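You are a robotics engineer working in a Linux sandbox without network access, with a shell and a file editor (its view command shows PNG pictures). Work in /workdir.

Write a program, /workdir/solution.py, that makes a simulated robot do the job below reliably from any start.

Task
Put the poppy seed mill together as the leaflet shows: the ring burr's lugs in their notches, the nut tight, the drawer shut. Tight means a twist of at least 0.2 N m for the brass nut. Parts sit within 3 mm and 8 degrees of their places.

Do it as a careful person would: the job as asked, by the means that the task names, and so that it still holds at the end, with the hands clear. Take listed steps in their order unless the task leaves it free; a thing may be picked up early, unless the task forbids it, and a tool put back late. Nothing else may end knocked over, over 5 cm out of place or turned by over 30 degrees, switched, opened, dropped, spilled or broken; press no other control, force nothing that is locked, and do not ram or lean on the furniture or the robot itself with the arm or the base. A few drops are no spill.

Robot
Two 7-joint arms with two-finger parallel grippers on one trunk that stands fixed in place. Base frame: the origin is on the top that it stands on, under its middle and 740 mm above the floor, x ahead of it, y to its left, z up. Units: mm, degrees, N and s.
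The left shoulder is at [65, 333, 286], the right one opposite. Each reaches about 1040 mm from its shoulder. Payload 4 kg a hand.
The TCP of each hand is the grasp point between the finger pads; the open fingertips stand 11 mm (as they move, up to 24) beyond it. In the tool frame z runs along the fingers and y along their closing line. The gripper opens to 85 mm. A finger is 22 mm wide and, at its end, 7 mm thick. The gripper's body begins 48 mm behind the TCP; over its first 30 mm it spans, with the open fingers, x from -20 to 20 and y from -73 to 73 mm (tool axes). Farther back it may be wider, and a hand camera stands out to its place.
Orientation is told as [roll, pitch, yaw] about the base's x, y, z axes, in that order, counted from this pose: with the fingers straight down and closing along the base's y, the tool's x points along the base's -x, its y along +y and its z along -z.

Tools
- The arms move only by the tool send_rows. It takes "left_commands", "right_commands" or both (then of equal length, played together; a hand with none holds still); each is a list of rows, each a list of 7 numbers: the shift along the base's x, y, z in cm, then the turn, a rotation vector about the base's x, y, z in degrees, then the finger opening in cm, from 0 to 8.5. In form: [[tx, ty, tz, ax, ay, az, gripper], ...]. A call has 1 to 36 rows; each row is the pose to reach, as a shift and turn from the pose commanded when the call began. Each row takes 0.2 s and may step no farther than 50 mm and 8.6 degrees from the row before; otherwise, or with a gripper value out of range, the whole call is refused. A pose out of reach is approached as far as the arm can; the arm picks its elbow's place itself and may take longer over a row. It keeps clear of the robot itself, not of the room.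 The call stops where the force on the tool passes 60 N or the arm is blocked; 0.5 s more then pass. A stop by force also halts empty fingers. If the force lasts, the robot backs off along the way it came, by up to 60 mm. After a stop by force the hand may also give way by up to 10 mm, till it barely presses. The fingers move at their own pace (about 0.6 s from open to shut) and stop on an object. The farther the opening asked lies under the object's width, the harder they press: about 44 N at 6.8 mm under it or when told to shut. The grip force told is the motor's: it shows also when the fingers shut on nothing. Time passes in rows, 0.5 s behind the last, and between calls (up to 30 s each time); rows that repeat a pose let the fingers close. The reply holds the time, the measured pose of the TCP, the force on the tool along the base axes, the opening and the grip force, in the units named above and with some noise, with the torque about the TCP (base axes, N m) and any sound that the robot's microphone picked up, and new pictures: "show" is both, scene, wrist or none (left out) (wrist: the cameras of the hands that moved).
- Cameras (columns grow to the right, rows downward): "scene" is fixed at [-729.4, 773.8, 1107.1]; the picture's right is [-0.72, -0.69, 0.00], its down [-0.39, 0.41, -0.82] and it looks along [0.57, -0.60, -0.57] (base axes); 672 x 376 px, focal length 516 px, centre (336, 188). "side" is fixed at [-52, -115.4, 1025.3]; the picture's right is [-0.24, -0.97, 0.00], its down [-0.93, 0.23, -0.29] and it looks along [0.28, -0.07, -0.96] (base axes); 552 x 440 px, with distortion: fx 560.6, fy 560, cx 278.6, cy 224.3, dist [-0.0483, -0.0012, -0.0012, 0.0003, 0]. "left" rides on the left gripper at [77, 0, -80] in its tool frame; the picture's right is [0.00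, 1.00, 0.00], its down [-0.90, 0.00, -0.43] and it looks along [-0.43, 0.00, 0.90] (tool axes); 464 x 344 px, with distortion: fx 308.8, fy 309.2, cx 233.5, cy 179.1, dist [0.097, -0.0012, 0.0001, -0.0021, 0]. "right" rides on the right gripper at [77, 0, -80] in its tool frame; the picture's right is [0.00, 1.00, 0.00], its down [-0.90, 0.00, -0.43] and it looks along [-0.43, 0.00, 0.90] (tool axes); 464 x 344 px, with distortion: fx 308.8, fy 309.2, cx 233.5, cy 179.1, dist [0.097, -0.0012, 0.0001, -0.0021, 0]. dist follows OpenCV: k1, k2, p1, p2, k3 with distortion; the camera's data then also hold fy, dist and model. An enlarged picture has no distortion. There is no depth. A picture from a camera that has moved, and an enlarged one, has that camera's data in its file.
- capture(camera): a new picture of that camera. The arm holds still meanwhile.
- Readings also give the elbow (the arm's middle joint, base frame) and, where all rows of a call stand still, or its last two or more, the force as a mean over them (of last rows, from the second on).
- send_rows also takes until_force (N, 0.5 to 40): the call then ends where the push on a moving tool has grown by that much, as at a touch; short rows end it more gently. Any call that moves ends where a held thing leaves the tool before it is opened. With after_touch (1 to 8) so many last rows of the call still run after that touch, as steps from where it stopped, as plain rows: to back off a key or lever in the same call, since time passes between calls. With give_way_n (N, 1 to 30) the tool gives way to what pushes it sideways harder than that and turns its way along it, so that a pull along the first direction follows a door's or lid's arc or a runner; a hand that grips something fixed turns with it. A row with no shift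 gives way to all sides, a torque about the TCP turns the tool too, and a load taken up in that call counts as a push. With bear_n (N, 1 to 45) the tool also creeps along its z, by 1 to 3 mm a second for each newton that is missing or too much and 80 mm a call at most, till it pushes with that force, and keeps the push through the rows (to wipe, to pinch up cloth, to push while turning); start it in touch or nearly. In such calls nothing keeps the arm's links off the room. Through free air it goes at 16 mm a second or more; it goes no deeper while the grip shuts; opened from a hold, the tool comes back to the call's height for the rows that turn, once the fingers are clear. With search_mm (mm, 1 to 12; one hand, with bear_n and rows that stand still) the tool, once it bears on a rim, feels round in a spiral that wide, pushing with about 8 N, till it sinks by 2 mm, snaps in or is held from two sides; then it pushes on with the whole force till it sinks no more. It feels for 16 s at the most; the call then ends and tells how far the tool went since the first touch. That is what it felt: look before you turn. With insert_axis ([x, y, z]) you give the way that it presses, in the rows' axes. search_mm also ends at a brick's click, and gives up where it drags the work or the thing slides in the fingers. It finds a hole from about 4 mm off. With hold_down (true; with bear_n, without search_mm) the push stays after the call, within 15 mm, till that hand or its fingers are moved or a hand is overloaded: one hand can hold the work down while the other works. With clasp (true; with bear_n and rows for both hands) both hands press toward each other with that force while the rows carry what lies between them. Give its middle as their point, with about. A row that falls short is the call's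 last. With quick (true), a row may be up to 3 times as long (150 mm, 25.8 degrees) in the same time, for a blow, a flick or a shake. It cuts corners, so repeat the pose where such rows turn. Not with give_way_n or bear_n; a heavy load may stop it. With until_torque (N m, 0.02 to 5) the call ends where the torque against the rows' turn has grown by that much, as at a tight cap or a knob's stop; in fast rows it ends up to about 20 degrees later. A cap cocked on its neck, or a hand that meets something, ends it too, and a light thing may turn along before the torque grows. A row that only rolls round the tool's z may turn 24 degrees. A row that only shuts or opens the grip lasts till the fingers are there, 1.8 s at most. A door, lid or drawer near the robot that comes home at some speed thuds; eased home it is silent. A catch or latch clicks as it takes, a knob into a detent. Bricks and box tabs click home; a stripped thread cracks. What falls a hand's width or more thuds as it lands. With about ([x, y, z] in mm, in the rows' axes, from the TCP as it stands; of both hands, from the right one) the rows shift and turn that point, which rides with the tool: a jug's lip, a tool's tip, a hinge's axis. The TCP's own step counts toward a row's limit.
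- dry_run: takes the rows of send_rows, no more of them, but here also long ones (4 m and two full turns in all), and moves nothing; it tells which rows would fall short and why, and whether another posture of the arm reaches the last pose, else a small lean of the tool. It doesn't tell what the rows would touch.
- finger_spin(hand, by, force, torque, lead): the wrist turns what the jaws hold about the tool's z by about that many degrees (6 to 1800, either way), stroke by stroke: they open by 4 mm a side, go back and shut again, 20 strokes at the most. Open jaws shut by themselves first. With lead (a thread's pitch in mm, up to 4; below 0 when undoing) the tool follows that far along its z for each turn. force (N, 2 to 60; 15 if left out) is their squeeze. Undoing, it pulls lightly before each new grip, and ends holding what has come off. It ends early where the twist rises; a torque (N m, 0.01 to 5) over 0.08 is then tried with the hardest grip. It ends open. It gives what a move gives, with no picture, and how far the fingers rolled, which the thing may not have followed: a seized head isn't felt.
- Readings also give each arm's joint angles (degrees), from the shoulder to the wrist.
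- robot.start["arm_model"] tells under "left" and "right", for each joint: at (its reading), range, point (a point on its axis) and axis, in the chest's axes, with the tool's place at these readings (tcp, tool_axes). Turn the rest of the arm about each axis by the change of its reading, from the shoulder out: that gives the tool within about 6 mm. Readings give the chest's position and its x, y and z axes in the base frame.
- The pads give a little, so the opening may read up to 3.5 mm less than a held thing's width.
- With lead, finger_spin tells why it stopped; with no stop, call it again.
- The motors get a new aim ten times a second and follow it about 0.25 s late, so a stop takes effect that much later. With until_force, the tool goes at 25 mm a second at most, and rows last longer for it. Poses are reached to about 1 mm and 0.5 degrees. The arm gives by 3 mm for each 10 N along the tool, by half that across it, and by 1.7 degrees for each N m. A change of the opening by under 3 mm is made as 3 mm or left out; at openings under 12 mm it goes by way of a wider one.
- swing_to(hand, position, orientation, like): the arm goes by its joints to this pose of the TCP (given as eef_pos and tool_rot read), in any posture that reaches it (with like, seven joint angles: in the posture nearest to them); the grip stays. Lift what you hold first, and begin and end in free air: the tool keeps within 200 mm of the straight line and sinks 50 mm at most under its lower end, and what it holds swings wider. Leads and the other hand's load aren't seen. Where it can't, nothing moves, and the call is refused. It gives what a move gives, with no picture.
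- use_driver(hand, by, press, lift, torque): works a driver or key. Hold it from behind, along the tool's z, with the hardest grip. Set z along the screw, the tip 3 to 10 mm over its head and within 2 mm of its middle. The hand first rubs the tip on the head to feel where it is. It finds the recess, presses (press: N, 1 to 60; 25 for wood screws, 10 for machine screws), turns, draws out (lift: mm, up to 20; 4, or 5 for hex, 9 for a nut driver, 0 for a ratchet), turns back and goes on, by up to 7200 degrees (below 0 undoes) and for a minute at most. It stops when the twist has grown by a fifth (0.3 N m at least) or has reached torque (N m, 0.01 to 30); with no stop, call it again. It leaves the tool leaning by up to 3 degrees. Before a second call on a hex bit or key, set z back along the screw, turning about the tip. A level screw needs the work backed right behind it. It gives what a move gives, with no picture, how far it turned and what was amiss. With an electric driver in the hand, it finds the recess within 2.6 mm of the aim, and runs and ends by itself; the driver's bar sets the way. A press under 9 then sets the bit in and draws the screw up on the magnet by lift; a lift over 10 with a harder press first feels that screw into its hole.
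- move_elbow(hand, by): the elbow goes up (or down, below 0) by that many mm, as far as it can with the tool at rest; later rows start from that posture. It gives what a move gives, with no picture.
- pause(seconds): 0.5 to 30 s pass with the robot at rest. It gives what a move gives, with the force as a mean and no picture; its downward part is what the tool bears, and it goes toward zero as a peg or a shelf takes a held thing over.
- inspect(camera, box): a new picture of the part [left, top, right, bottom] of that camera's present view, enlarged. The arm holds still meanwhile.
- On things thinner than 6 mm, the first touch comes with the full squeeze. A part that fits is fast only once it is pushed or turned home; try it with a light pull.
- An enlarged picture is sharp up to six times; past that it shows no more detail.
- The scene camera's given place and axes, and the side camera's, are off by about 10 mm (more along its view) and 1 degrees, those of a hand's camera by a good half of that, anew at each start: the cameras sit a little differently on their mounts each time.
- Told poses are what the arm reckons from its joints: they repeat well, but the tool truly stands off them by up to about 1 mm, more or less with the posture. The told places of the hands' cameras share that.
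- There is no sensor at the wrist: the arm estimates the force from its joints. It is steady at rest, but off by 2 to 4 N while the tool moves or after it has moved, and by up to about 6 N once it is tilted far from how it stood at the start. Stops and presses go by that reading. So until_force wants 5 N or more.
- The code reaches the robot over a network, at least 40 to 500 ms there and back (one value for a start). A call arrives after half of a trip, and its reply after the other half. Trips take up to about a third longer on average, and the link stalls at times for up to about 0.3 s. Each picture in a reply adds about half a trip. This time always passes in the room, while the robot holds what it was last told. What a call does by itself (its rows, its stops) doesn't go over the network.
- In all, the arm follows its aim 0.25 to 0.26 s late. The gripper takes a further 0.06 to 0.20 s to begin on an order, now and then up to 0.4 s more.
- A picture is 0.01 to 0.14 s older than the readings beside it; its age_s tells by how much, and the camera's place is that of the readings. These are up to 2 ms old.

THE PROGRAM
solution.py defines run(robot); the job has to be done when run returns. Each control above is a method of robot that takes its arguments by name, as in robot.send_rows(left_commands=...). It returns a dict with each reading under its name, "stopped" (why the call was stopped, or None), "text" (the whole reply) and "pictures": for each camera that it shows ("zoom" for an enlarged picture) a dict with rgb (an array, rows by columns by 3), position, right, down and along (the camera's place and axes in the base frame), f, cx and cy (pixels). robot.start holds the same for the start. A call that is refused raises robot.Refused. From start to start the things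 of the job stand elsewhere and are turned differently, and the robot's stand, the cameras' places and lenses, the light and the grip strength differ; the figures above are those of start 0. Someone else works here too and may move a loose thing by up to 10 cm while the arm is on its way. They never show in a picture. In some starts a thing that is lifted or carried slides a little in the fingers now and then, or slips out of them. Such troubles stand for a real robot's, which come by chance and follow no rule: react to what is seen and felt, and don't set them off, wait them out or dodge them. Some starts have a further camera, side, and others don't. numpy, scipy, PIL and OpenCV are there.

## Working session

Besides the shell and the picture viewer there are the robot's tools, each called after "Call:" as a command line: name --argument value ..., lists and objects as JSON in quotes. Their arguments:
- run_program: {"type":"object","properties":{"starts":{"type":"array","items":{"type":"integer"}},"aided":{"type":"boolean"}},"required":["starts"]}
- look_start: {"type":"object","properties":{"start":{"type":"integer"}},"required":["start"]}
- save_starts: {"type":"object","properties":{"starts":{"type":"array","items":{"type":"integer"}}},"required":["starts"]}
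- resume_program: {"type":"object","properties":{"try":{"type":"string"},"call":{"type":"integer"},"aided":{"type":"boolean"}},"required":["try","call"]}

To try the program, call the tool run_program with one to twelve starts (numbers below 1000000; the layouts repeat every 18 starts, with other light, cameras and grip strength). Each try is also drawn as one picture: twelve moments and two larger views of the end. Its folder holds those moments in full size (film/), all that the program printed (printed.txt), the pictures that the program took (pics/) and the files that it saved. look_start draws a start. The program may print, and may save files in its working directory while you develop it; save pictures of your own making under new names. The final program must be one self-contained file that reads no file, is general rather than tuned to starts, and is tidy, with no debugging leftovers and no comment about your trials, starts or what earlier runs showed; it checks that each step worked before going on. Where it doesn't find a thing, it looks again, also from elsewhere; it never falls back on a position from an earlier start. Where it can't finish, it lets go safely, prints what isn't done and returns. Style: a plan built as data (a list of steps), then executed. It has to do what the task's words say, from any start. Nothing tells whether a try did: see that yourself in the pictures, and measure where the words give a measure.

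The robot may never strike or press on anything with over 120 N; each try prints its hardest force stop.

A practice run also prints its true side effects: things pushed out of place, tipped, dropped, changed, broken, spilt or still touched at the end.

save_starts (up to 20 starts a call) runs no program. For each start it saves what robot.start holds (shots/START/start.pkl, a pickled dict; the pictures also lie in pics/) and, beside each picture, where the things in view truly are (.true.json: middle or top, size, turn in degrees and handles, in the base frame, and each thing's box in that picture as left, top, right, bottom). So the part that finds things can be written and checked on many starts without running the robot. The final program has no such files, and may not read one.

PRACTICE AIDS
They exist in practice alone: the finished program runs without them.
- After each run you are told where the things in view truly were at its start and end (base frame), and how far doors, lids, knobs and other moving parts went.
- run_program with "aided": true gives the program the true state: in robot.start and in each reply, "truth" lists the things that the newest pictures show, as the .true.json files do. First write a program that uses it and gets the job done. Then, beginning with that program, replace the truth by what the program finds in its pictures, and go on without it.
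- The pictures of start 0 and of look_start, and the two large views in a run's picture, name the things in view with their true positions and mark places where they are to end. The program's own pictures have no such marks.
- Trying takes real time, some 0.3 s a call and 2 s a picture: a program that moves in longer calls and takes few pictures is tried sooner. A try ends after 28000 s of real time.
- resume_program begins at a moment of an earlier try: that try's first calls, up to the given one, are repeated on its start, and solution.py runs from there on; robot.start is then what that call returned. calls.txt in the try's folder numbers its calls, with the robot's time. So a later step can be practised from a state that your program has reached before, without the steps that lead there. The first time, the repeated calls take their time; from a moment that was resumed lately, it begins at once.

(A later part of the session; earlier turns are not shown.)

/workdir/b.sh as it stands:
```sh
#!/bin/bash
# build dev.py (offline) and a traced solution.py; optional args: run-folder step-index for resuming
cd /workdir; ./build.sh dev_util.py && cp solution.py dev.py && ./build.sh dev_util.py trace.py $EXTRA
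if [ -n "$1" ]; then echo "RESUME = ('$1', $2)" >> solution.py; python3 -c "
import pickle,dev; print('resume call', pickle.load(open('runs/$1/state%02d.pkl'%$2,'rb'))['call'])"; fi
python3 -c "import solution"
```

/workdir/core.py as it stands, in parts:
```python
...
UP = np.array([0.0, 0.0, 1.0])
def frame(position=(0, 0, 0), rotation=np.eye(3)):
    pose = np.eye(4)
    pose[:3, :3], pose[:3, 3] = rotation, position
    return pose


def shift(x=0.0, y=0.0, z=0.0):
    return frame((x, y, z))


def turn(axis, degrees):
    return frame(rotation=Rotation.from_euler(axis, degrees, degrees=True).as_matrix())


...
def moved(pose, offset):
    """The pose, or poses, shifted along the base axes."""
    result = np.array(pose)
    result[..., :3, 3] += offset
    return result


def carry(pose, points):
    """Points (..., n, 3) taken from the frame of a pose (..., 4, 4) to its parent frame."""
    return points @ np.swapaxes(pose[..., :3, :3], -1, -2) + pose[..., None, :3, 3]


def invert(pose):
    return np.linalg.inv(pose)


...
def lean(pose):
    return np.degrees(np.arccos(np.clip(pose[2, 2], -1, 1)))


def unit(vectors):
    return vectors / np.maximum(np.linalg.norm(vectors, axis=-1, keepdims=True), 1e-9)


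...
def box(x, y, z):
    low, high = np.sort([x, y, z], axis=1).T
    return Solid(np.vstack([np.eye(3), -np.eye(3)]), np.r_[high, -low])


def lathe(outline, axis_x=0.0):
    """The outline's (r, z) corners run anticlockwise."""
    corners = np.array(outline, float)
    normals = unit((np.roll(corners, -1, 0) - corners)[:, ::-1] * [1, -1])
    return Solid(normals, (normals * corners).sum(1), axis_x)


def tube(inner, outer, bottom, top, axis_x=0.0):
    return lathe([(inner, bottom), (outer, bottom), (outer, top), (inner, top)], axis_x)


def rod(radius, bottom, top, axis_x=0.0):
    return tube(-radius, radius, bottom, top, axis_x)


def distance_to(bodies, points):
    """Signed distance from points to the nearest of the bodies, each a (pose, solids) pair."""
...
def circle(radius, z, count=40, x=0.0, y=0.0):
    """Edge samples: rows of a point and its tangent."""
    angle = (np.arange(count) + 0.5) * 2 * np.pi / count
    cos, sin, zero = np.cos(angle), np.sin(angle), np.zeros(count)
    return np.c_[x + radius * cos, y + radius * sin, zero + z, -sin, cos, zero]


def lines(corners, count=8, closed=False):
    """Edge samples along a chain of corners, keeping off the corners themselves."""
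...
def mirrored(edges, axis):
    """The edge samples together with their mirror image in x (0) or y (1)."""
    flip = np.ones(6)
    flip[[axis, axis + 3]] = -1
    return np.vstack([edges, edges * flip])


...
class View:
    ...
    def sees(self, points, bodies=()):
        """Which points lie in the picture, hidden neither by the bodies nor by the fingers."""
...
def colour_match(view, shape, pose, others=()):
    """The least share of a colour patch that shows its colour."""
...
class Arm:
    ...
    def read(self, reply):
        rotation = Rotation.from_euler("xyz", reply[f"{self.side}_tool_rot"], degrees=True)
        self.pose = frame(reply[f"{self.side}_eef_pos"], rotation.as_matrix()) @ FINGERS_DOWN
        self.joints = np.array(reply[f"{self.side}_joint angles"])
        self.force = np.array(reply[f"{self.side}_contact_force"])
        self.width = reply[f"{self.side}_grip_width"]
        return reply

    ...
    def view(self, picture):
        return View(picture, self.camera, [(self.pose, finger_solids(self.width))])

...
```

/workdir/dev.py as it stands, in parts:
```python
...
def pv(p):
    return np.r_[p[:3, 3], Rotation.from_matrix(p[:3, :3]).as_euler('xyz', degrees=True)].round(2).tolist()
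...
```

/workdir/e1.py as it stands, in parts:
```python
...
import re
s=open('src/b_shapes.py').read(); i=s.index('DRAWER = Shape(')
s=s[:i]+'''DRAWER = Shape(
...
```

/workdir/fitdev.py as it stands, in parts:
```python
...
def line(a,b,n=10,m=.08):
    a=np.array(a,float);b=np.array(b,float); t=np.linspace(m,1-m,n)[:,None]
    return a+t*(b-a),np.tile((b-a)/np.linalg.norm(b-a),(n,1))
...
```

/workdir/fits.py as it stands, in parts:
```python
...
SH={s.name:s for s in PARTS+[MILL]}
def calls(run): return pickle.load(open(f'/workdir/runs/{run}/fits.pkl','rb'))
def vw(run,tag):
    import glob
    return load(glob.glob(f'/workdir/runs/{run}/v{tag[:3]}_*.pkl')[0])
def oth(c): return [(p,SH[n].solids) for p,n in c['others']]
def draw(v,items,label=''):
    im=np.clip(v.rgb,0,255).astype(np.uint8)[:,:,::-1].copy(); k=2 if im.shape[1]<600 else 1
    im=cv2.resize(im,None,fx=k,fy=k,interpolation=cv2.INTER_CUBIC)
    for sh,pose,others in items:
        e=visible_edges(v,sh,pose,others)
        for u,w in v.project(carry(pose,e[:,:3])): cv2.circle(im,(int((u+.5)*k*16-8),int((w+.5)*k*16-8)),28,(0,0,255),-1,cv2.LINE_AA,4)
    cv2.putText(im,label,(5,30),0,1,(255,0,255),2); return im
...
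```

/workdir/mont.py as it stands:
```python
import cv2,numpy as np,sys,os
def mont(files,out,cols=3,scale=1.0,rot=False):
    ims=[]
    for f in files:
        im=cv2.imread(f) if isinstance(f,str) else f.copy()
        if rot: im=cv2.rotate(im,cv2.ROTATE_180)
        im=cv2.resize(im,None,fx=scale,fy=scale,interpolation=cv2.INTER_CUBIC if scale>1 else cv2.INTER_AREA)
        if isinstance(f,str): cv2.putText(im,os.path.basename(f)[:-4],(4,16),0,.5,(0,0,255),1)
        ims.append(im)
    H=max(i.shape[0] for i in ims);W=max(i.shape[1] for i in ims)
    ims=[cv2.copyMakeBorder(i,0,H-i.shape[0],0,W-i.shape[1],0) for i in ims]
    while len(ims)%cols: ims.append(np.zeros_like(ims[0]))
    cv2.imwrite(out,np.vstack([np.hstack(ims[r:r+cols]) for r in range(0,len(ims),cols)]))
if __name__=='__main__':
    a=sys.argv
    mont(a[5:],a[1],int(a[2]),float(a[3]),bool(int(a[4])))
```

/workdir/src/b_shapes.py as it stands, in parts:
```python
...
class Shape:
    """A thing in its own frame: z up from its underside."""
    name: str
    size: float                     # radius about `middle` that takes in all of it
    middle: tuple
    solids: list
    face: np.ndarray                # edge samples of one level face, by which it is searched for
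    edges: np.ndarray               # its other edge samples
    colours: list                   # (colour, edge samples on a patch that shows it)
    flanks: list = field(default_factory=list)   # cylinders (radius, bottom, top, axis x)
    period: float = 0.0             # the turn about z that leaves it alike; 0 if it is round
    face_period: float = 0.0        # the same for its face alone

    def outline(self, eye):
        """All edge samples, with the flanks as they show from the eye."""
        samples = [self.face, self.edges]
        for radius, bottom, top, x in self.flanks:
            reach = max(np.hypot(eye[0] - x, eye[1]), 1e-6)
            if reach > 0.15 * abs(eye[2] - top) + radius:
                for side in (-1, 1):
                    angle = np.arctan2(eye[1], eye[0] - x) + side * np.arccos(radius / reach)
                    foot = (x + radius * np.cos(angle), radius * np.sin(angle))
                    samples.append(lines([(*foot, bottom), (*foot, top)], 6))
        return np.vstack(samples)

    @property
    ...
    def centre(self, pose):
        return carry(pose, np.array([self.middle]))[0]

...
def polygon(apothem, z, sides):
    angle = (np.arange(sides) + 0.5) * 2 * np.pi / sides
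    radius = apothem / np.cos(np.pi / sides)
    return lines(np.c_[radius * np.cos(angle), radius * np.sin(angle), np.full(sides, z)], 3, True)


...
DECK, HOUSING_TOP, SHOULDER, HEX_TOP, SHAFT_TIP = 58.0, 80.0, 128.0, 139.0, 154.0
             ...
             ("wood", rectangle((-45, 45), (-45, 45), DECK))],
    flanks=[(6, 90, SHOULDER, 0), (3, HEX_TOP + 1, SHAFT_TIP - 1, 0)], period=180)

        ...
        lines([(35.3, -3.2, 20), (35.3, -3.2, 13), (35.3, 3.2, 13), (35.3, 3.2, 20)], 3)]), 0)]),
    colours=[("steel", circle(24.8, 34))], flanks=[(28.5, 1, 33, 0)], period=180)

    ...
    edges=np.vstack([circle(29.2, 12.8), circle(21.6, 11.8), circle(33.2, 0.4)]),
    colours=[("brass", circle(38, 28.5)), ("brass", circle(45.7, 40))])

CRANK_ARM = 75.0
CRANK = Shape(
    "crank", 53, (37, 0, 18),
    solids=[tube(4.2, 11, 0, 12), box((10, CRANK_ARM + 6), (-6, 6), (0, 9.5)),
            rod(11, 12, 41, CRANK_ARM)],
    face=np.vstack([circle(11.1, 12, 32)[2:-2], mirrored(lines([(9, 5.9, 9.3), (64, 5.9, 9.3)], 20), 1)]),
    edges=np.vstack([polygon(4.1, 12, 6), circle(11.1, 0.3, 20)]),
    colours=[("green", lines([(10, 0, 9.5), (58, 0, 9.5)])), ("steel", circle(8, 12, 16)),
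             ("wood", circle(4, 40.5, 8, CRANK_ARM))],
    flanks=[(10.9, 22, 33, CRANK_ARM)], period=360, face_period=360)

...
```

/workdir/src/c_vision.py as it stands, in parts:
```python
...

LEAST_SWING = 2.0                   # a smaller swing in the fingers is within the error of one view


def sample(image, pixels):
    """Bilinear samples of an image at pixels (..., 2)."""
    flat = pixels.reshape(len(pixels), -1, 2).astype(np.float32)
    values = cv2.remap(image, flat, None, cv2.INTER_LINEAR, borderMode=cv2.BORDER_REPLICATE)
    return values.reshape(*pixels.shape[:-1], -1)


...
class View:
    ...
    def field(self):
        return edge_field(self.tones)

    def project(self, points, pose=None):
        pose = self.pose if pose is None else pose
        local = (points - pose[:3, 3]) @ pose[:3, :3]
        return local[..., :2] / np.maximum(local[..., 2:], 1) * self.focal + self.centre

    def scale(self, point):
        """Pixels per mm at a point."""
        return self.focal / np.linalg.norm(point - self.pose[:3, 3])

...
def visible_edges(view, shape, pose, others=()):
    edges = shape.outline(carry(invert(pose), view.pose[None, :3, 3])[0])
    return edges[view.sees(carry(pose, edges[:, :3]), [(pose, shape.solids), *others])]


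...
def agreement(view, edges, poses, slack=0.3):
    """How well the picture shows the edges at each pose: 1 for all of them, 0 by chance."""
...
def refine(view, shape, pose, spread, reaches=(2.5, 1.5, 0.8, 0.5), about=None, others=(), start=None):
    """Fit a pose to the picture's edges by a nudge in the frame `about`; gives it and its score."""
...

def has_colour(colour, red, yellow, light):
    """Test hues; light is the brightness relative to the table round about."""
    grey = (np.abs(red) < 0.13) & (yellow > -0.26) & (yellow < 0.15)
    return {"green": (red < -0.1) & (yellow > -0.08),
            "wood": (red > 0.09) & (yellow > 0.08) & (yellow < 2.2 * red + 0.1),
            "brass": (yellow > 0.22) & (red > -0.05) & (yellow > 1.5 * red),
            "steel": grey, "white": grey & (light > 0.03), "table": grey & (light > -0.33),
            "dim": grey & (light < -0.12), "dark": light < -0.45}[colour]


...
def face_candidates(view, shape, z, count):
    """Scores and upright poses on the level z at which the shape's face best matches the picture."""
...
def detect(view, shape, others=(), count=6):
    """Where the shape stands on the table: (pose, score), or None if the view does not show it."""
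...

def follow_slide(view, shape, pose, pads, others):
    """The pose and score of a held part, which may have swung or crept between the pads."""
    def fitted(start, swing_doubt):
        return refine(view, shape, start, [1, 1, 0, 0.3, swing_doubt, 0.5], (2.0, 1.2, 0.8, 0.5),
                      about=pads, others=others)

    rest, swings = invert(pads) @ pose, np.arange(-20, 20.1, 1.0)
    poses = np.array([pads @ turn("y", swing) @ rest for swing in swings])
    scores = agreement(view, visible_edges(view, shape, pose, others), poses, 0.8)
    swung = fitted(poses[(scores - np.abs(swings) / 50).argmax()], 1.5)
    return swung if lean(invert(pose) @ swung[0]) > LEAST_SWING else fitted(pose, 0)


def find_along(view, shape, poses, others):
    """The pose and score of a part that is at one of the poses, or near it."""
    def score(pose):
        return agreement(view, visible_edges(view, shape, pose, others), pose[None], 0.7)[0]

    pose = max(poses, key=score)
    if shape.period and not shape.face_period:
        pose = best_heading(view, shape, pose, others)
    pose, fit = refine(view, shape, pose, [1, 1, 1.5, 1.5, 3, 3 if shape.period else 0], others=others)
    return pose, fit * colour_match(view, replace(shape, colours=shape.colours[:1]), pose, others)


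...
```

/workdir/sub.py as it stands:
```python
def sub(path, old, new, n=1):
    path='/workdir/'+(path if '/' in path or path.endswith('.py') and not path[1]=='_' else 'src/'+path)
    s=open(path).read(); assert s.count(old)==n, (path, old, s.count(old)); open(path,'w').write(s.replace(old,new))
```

View /workdir/v/a.png

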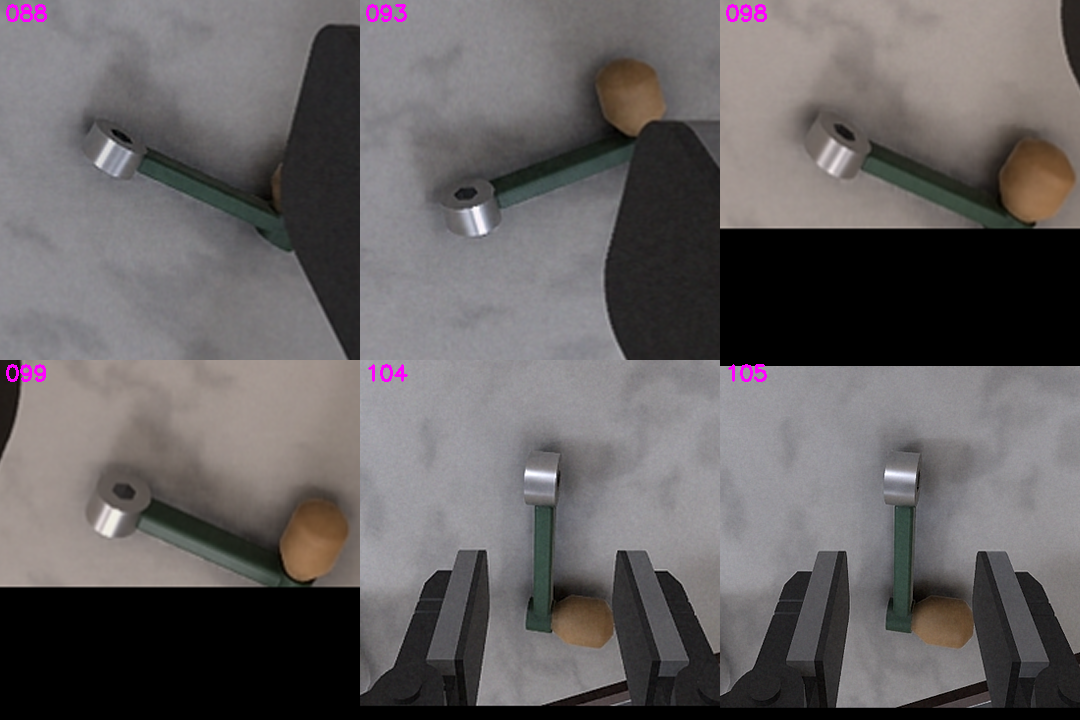

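```bash
cd /workdir && cp -r src src_028 && cat > p1.py <<'E'
from sub import sub
B='b_shapes.py'
sub(B,'''    flanks: list = field(default_factory=list)   # cylinders (radius, bottom, top, axis x)
    period: float = 0.0             # the turn about z that leaves it alike; 0 if it is round
    face_period: float = 0.0        # the same for its face alone
''','''    flanks: list = field(default_factory=list)   # round sides: (r, z) below, (r, z) above, axis x
    period: float = 0.0             # the turn about z that leaves it alike; 0 if it is round
    face_period: float = 0.0        # the same for its face alone
    rests: list = field(default_factory=list)    # the poses in which it can lie on its side
    cores: list = field(default_factory=list)    # (colour, samples that show it from any side)
''')
sub(B,'''        for radius, bottom, top, x in self.flanks:
            reach = max(np.hypot(eye[0] - x, eye[1]), 1e-6)
            if reach > 0.15 * abs(eye[2] - top) + radius:
                for side in (-1, 1):
                    angle = np.arctan2(eye[1], eye[0] - x) + side * np.arccos(radius / reach)
                    foot = (x + radius * np.cos(angle), radius * np.sin(angle))
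                    samples.append(lines([(*foot, bottom), (*foot, top)], 6))
        return np.vstack(samples)
''','''        for below, above, x in self.flanks:
            reach = np.hypot(eye[0] - x, eye[1])
            radius = below[0] + (above[0] - below[0]) * (eye[2] - below[1]) / (above[1] - below[1])
            if reach > 0.15 * abs(eye[2] - above[1]) + abs(radius):
                for side in (-1, 1):
                    angle = np.arctan2(eye[1], eye[0] - x) + side * np.arccos(radius / reach)
                    samples.append(lines([(x + r * np.cos(angle), r * np.sin(angle), z)
                                          for r, z in (below, above)], 6))
        return np.vstack(samples)

    def lying(self, rest):
        """A stand-in whose face is what shows from above when it lies in a rest pose."""
        edges = self.outline(carry(invert(rest), 1e4 * UP[None])[0])
        points, tangents = carry(rest, edges[:, :3]), edges[:, 3:] @ rest[:3, :3].T
        above = points[:, None] + np.geomspace(0.8, 110, 50)[:, None] * UP
        shown = (distance_to([(rest, self.solids)], above).min(1) > -0.5) & (np.abs(tangents[:, 2]) < 0.9)
        return replace(self, face=np.c_[points, unit(tangents * [1, 1, 0])][shown],
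                       middle=(0, 0, 0), face_period=360)
''')
sub(B,"flanks=[(6, 90, SHOULDER, 0), (3, HEX_TOP + 1, SHAFT_TIP - 1, 0)]","flanks=[((6, 90), (6, SHOULDER), 0), ((3, HEX_TOP + 1), (3, SHAFT_TIP - 1), 0)]")
sub(B,"flanks=[(28.5, 1, 33, 0)]","flanks=[((28.5, 1), (28.5, 33), 0)]")
sub(B,'''    colours=[("brass", circle(38, 28.5)), ("brass", circle(45.7, 40))])''','''    colours=[("brass", circle(38, 28.5)), ("brass", circle(45.7, 40))],
    flanks=[((33.2, 0), (33.2, 13), 0), ((32.5, 12.8), (47, 40), 0)],
    rests=[shift(-19, 0, 31.4) @ turn("y", 71)], cores=[("brass", circle(27, 12, 16))])''')
sub(B,'''    solids=[tube(4.2, 11, 0, 12), box((10, CRANK_ARM + 6), (-6, 6), (0, 9.5)),
            rod(11, 12, 41, CRANK_ARM)],''','''    solids=[tube(4.2, 11, 0, 12), box((10, CRANK_ARM + 6), (-6, 6), (2.5, 9.5)),
            rod(11, 12, 41, CRANK_ARM)],''')
sub(B,'''    edges=np.vstack([polygon(4.1, 12, 6), circle(11.1, 0.3, 20)]),''','''    edges=np.vstack([polygon(4.1, 12, 6), circle(11.1, 0.3, 20),
                     mirrored(lines([(9, 5.9, 2.7), (64, 5.9, 2.7)], 10), 1)]),''')
sub(B,'''    flanks=[(10.9, 22, 33, CRANK_ARM)], period=360, face_period=360)''','''    flanks=[((11.1, 0), (11.1, 12), 0), ((10.9, 22), (10.9, 33), CRANK_ARM)], period=360, face_period=360,
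    rests=[shift(-37, 18 * side, 9.7) @ turn("y", 1.5) @ turn("x", 84 * side) for side in (-1, 1)],
    cores=[("green", lines([(14, 0, 6), (62, 0, 6)])), ("wood", circle(4, 27, 8, CRANK_ARM))])''')
V='c_vision.py'
sub(V,'''def has_colour(''','''def refine_best(view, shape, poses, spread, about, others, doubts=0.0):
    """Refine the one of many neighbouring poses that best agrees with the picture."""
    scores = agreement(view, visible_edges(view, shape, poses[len(poses) // 2], others), poses, 0.6)
    return refine(view, shape, poses[(scores - doubts).argmax()], spread, (1.5, 1.0, 0.7, 0.5), about, others)


def has_colour(''')
s=open('/workdir/src/c_vision.py').read()
a=s.index('def follow_slide'); b=s.index('def find_along')
s=s[:a]+'''def follow_push(view, shape, pose, pivot, others, reach=4.0):
    """The pose and score of a part that may have been shifted level, or turned about a point."""
    about, steps = frame(pivot), np.arange(-reach, reach + 0.1)
    yaws = np.arange(-15, 15.1) if shape.period or lean(pose) > TIPPED else [0]
    turned = np.array([about @ turn("z", yaw) @ invert(about) @ pose for yaw in yaws])
    poses = np.concatenate([moved(turned, (x, y, 0)) for x in steps for y in steps])
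    return refine_best(view, shape, poses, [2, 2, 0.2, 0, 0, 2 * (len(yaws) > 1)], about, others)


def detect_tipped(view, shape, others):
    """Where the shape lies on its side: (pose, score), or None if the view does not show it."""
    def colour(pose):
        return min(has_colour(name, *sample(view.hues, view.project(carry(pose, core[:, :3]))).T).mean()
                   for name, core in shape.cores)

    found = []
    for rest in shape.rests:
        for _, spot in face_candidates(view, shape.lying(rest), 0, 4):
            if colour(spot @ rest) > 0.3:
                pose, score = follow_push(view, shape, spot @ rest, spot[:3, 3], others, 8)
                if score > 0.45 and colour(pose) > 0.55:
                    found.append((pose, score * colour(pose)))
    return max(found, key=lambda item: item[1], default=None)


def follow_slide(view, shape, pose, pads, others):
    """The pose and score of a held part, which may have swung or sunk between the pads."""
    spread = np.array([1, 1, 0, 0.3, 0, 0.5])
    still = refine(view, shape, pose, spread, (2.0, 1.2, 0.8, 0.5), pads, others)
    sinks, swings = np.arange(-1, 12.1), np.arange(-24, 24.1, 1.5)
    swung = np.array([pads @ turn("y", swing) @ invert(pads) @ pose for swing in swings])
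    slid = refine_best(view, shape, np.concatenate([moved(swung, -sink * UP) for sink in sinks]),
                       spread + [0, 0, 0, 0, 1, 0], pads, others,
                       np.add.outer(np.abs(sinks) / 150, np.abs(swings) / 200).ravel())
    change = invert(pads) @ slid[0] @ invert(pose) @ pads
    clear = lean(change) > LEAST_SWING or np.linalg.norm(change[:3, 3]) > LEAST_SLIDE
    return slid if clear and slid[1] > still[1] + 0.08 else still


'''+s[b:]
s=s.replace('''LEAST_SWING = 2.0                   # a smaller swing in the fingers is within the error of one view
''','''LEAST_SWING, LEAST_SLIDE = 2.0, 1.8   # smaller moves in the fingers are within the error of one view
TIPPED = 20.0                       # a part that leans by more lies on its side
''')
open('/workdir/src/c_vision.py','w').write(s)
E
python3 p1.py && ./b.sh && cat > t9.py <<'E'
from fits import *
import time
ims=[]
for t in ('088','089','092','093','094','098','099','104','105','107'):
    v=vw('028_start187',t); t0=time.time(); r=detect_tipped(v,CRANK,[]); u=detect(v,CRANK,[])
    print(t, r and (np.round(pv(r[0]),1).tolist(), round(r[1],2)), 'upright', u and round(u[1],2), '%.1fs'%(time.time()-t0))
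    if r:
        about=frame(CRANK.centre(r[0]),turn('z',np.degrees(np.arctan2(r[0][1,0],r[0][0,0])))[:3,:3])
        f=refine(v,CRANK,r[0],[3,3,1,8,3,3],about=about); print('    free',np.round(pv(f[0]),1).tolist(),round(f[1],2))
        if t in('093','099','104'): 
            im=draw(v,[(CRANK,r[0],[])]); k=im.shape[1]/v.rgb.shape[1]; c=(v.project(CRANK.centre(r[0])[None])[0]*k); s=v.scale(CRANK.centre(r[0]))*60*k
            ims.append(cv2.warpAffine(im,np.array([[200/s,0,200-c[0]*200/s],[0,200/s,200-c[1]*200/s]]),(400,400)))
mont(ims,'v/a.png',3,1)
E
python3 t9.py
```

```text
088 None upright 0.46 12.8s
089 None upright None 12.1s
092 None upright 0.37 12.6s
093 ([231.5, -275.2, 9.7, -84.0, 1.5, -113.5], np.float64(0.76)) upright 0.49 30.0s
    free [231.8, -275.2, 10.0, -82.2, 2.9, -114.1] 0.76
094 None upright None 12.7s
098 None upright 0.65 11.4s
099 None upright 0.62 11.5s
104 ([226.7, -287.5, 9.7, -84.0, 1.5, -111.9], np.float64(0.68)) upright None 3.3s
    free [226.6, -287.3, 10.0, -84.9, 1.4, -111.6] 0.67
105 ([226.6, -287.4, 9.7, -84.0, 1.5, -112.9], np.float64(0.67)) upright None 2.4s
    free [226.6, -287.4, 10.1, -83.8, 2.2, -112.0] 0.67
107 None upright 0.54 11.0s
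```

View /workdir/v/a.png

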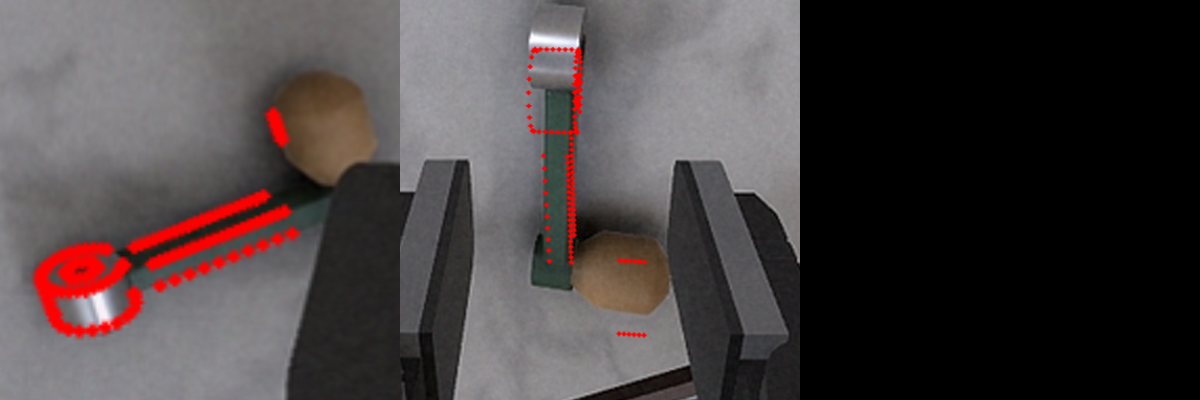

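```bash
cd /workdir && cat > t9.py <<'E'
from fits import *
v=vw('028_start187','105')
p=frame((231.8,-275.2,10.0),Rotation.from_euler('xyz',(-83,2.2,-113.5),degrees=True).as_matrix())
p,s=follow_push(v,CRANK,p,CRANK.centre(p),[]); print(pv(p),s)
about=frame(CRANK.centre(p),turn('z',-113)[:3,:3]); p,s=refine(v,CRANK,p,[3,3,0.5,8,1,3],about=about); print(pv(p),s)
# rectify onto the plane through the crank's x and z axes
xs=np.arange(-16,94,.125); zs=np.arange(-5,46,.125); X,Z=np.meshgrid(xs,zs[::-1])
im=sample(v.rgb,v.project(carry(p,np.stack([X,0*X,Z],-1)))).clip(0,255).astype(np.uint8)[:,:,::-1].copy()
for x in range(-15,95,5): cv2.line(im,(int((x+16)*8),0),(int((x+16)*8),999),(255,0,255) if x%25==0 else (200,200,0),1)
for z in range(-5,46,5): cv2.line(im,(0,int((46-z)*8)),(999,int((46-z)*8)),(255,0,255) if z%20==0 else (200,200,0),1)
cv2.imwrite('v/a.png',im)
E
python3 t9.py
```

```text
[232.89, -275.8, 9.99, -83.0, 2.2, -114.17] 0.7437931923584689
[232.69, -276.06, 9.3, -81.75, 1.67, -113.95] 0.7875952152989517
```

View /workdir/v/a.png

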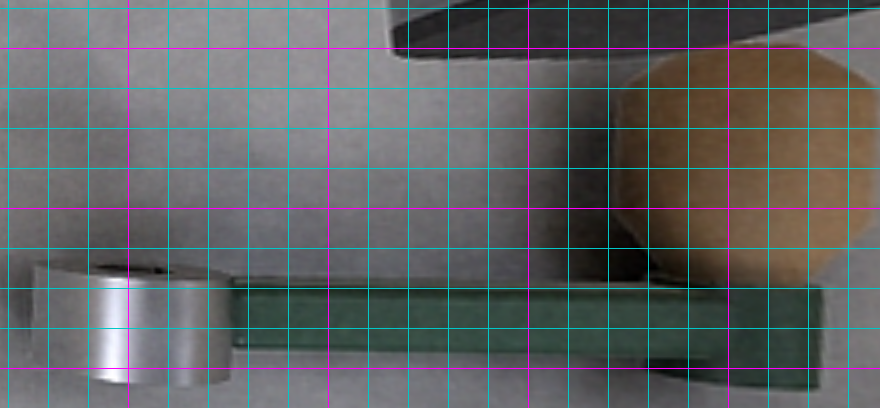

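```bash
cd /workdir && cat > p2.py <<'E'
from sub import sub
B='b_shapes.py'
sub(B,'''CRANK_ARM = 75.0
''','''CRANK_ARM = 75.0
HANDLE = [(5.5, 11), (10.9, 20), (11.4, 32), (9, 37), (4.5, 41)]     # the outline of its wooden knob
''')
sub(B,'''            rod(11, 12, 41, CRANK_ARM)],''','''            lathe([(-5, 11), *HANDLE, (-5, 41)], CRANK_ARM)],''')
sub(B,'''    flanks=[((11.1, 0), (11.1, 12), 0), ((10.9, 22), (10.9, 33), CRANK_ARM)], period=360, face_period=360,
    rests=[shift(-37, 18 * side, 9.7) @ turn("y", 1.5) @ turn("x", 84 * side) for side in (-1, 1)],''','''    flanks=[((11.1, 0), (11.1, 12), 0), *[(*pair, CRANK_ARM) for pair in zip(HANDLE, HANDLE[1:])]],
    period=360, face_period=360,
    rests=[shift(-37, 18 * side, 11) @ turn("y", 2.6) @ turn("x", 81 * side) for side in (-1, 1)],''')
E
python3 p2.py && ./b.sh && cat > t9.py <<'E'
from fits import *
import time,glob,os
for t in ('093','104','105','108','109'):
    v=vw('028_start187',t); t0=time.time(); r=detect_tipped(v,CRANK,[])
    print(t, r and (np.round(pv(r[0]),1).tolist(), round(r[1],2)), '%.1fs'%(time.time()-t0))
for d in sorted(glob.glob('runs/028_*')):
    run=os.path.basename(d); n=0
    out=[]
    for c in calls(run):
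        if c['fn']=='detect' and c['shape'] in('crank','brass funnel') and c['result'] and c['result'][1]>0.6 and int(c['view'][:3])<86:
            v=vw(run,c['view']); sh=SH[c['shape']]; p0=c['result'][0]
            p,s=refine(v,sh,p0,[20,20,.1,0,0,10 if sh.period else 0],(1.8,1.2,.8,.5),others=oth(c))
            s*=colour_match(v,sh,p,oth(c))*(.5+.5*v.sees(carry(p,sh.face[:,:3]),oth(c)).mean())
            out.append('%s%.2f>%.2f(%.1f)'%(sh.name[-1],c['result'][1],s,np.linalg.norm((p-p0)[:3,3])))
    print(run[-3:],*out[:9])
E
python3 t9.py | sed 's/np.float64//g'
```

```text
093 ([232.6, -275.1, 11.0, -81.0, 2.6, -114.5], (0.79)) 16.6s
104 ([233.3, -275.8, 11.0, -81.0, 2.6, -114.6], (0.78)) 2.0s
105 ([233.3, -275.7, 11.0, -81.0, 2.6, -114.6], (0.79)) 1.8s
108 ([232.9, -276.0, 11.0, -81.0, 2.6, -114.6], (0.77)) 7.6s
109 ([232.7, -275.8, 11.0, -81.0, 2.6, -114.3], (0.8)) 17.6s
180 l0.99>0.99(0.0) k0.94>0.91(0.1) l0.91>0.91(0.0) l0.91>0.91(0.0) k0.88>0.89(0.1) k0.87>0.88(0.1) k0.93>0.91(0.0) k0.94>0.91(0.0) k0.94>0.92(0.1)
182 l0.99>0.99(0.0) k0.73>0.69(0.0) l0.91>0.91(0.0) l0.91>0.91(0.0) k0.94>0.89(0.0) k0.94>0.89(0.0)
183 l0.99>0.98(0.0) k0.92>0.93(0.1) k0.90>0.88(0.0) l0.88>0.88(0.0) l0.88>0.88(0.0) l0.70>0.67(0.0) l0.95>0.95(0.0) l0.91>0.91(0.0) l0.90>0.90(0.1)
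184 l0.99>0.99(0.0) k0.92>0.91(0.0) l0.90>0.90(0.1) l0.91>0.91(0.1)
186 l0.99>0.99(0.1) k0.80>0.78(0.1) l0.72>0.72(0.1) k0.65>0.62(0.1) l0.73>0.73(0.0) k0.88>0.89(0.0) k0.88>0.89(0.0)
187 l0.98>0.98(0.0) k0.94>0.93(0.0) k0.72>0.72(0.0) l0.90>0.90(0.0) l0.88>0.88(0.0) l0.89>0.89(0.0) l0.88>0.88(0.1) k0.80>0.77(0.0) k0.94>0.89(0.0)
191 l0.99>0.99(0.0) k0.92>0.91(0.5) k0.72>0.64(0.6) k0.93>0.88(0.1) k0.85>0.82(0.0) l0.88>0.88(0.0) l0.89>0.89(0.0) k0.84>0.80(0.1) k0.84>0.82(0.0)
193 l0.98>0.98(0.0) k0.89>0.89(0.1) l0.93>0.90(0.1) l0.88>0.88(0.0) l0.89>0.89(0.0) l0.89>0.89(0.0) l0.90>0.89(0.0) k0.76>0.73(0.0) k0.85>0.83(0.0)
194 l0.98>0.98(0.0) k0.93>0.93(0.1) l0.89>0.89(0.0) l0.87>0.88(0.0) k0.92>0.86(0.0) k0.89>0.84(0.0)
197 l0.99>0.99(0.0) k0.93>0.95(0.1) k0.86>0.67(0.1) l0.90>0.90(0.1) l0.91>0.91(0.0) k0.85>0.79(0.3) k0.89>0.82(0.3)
```

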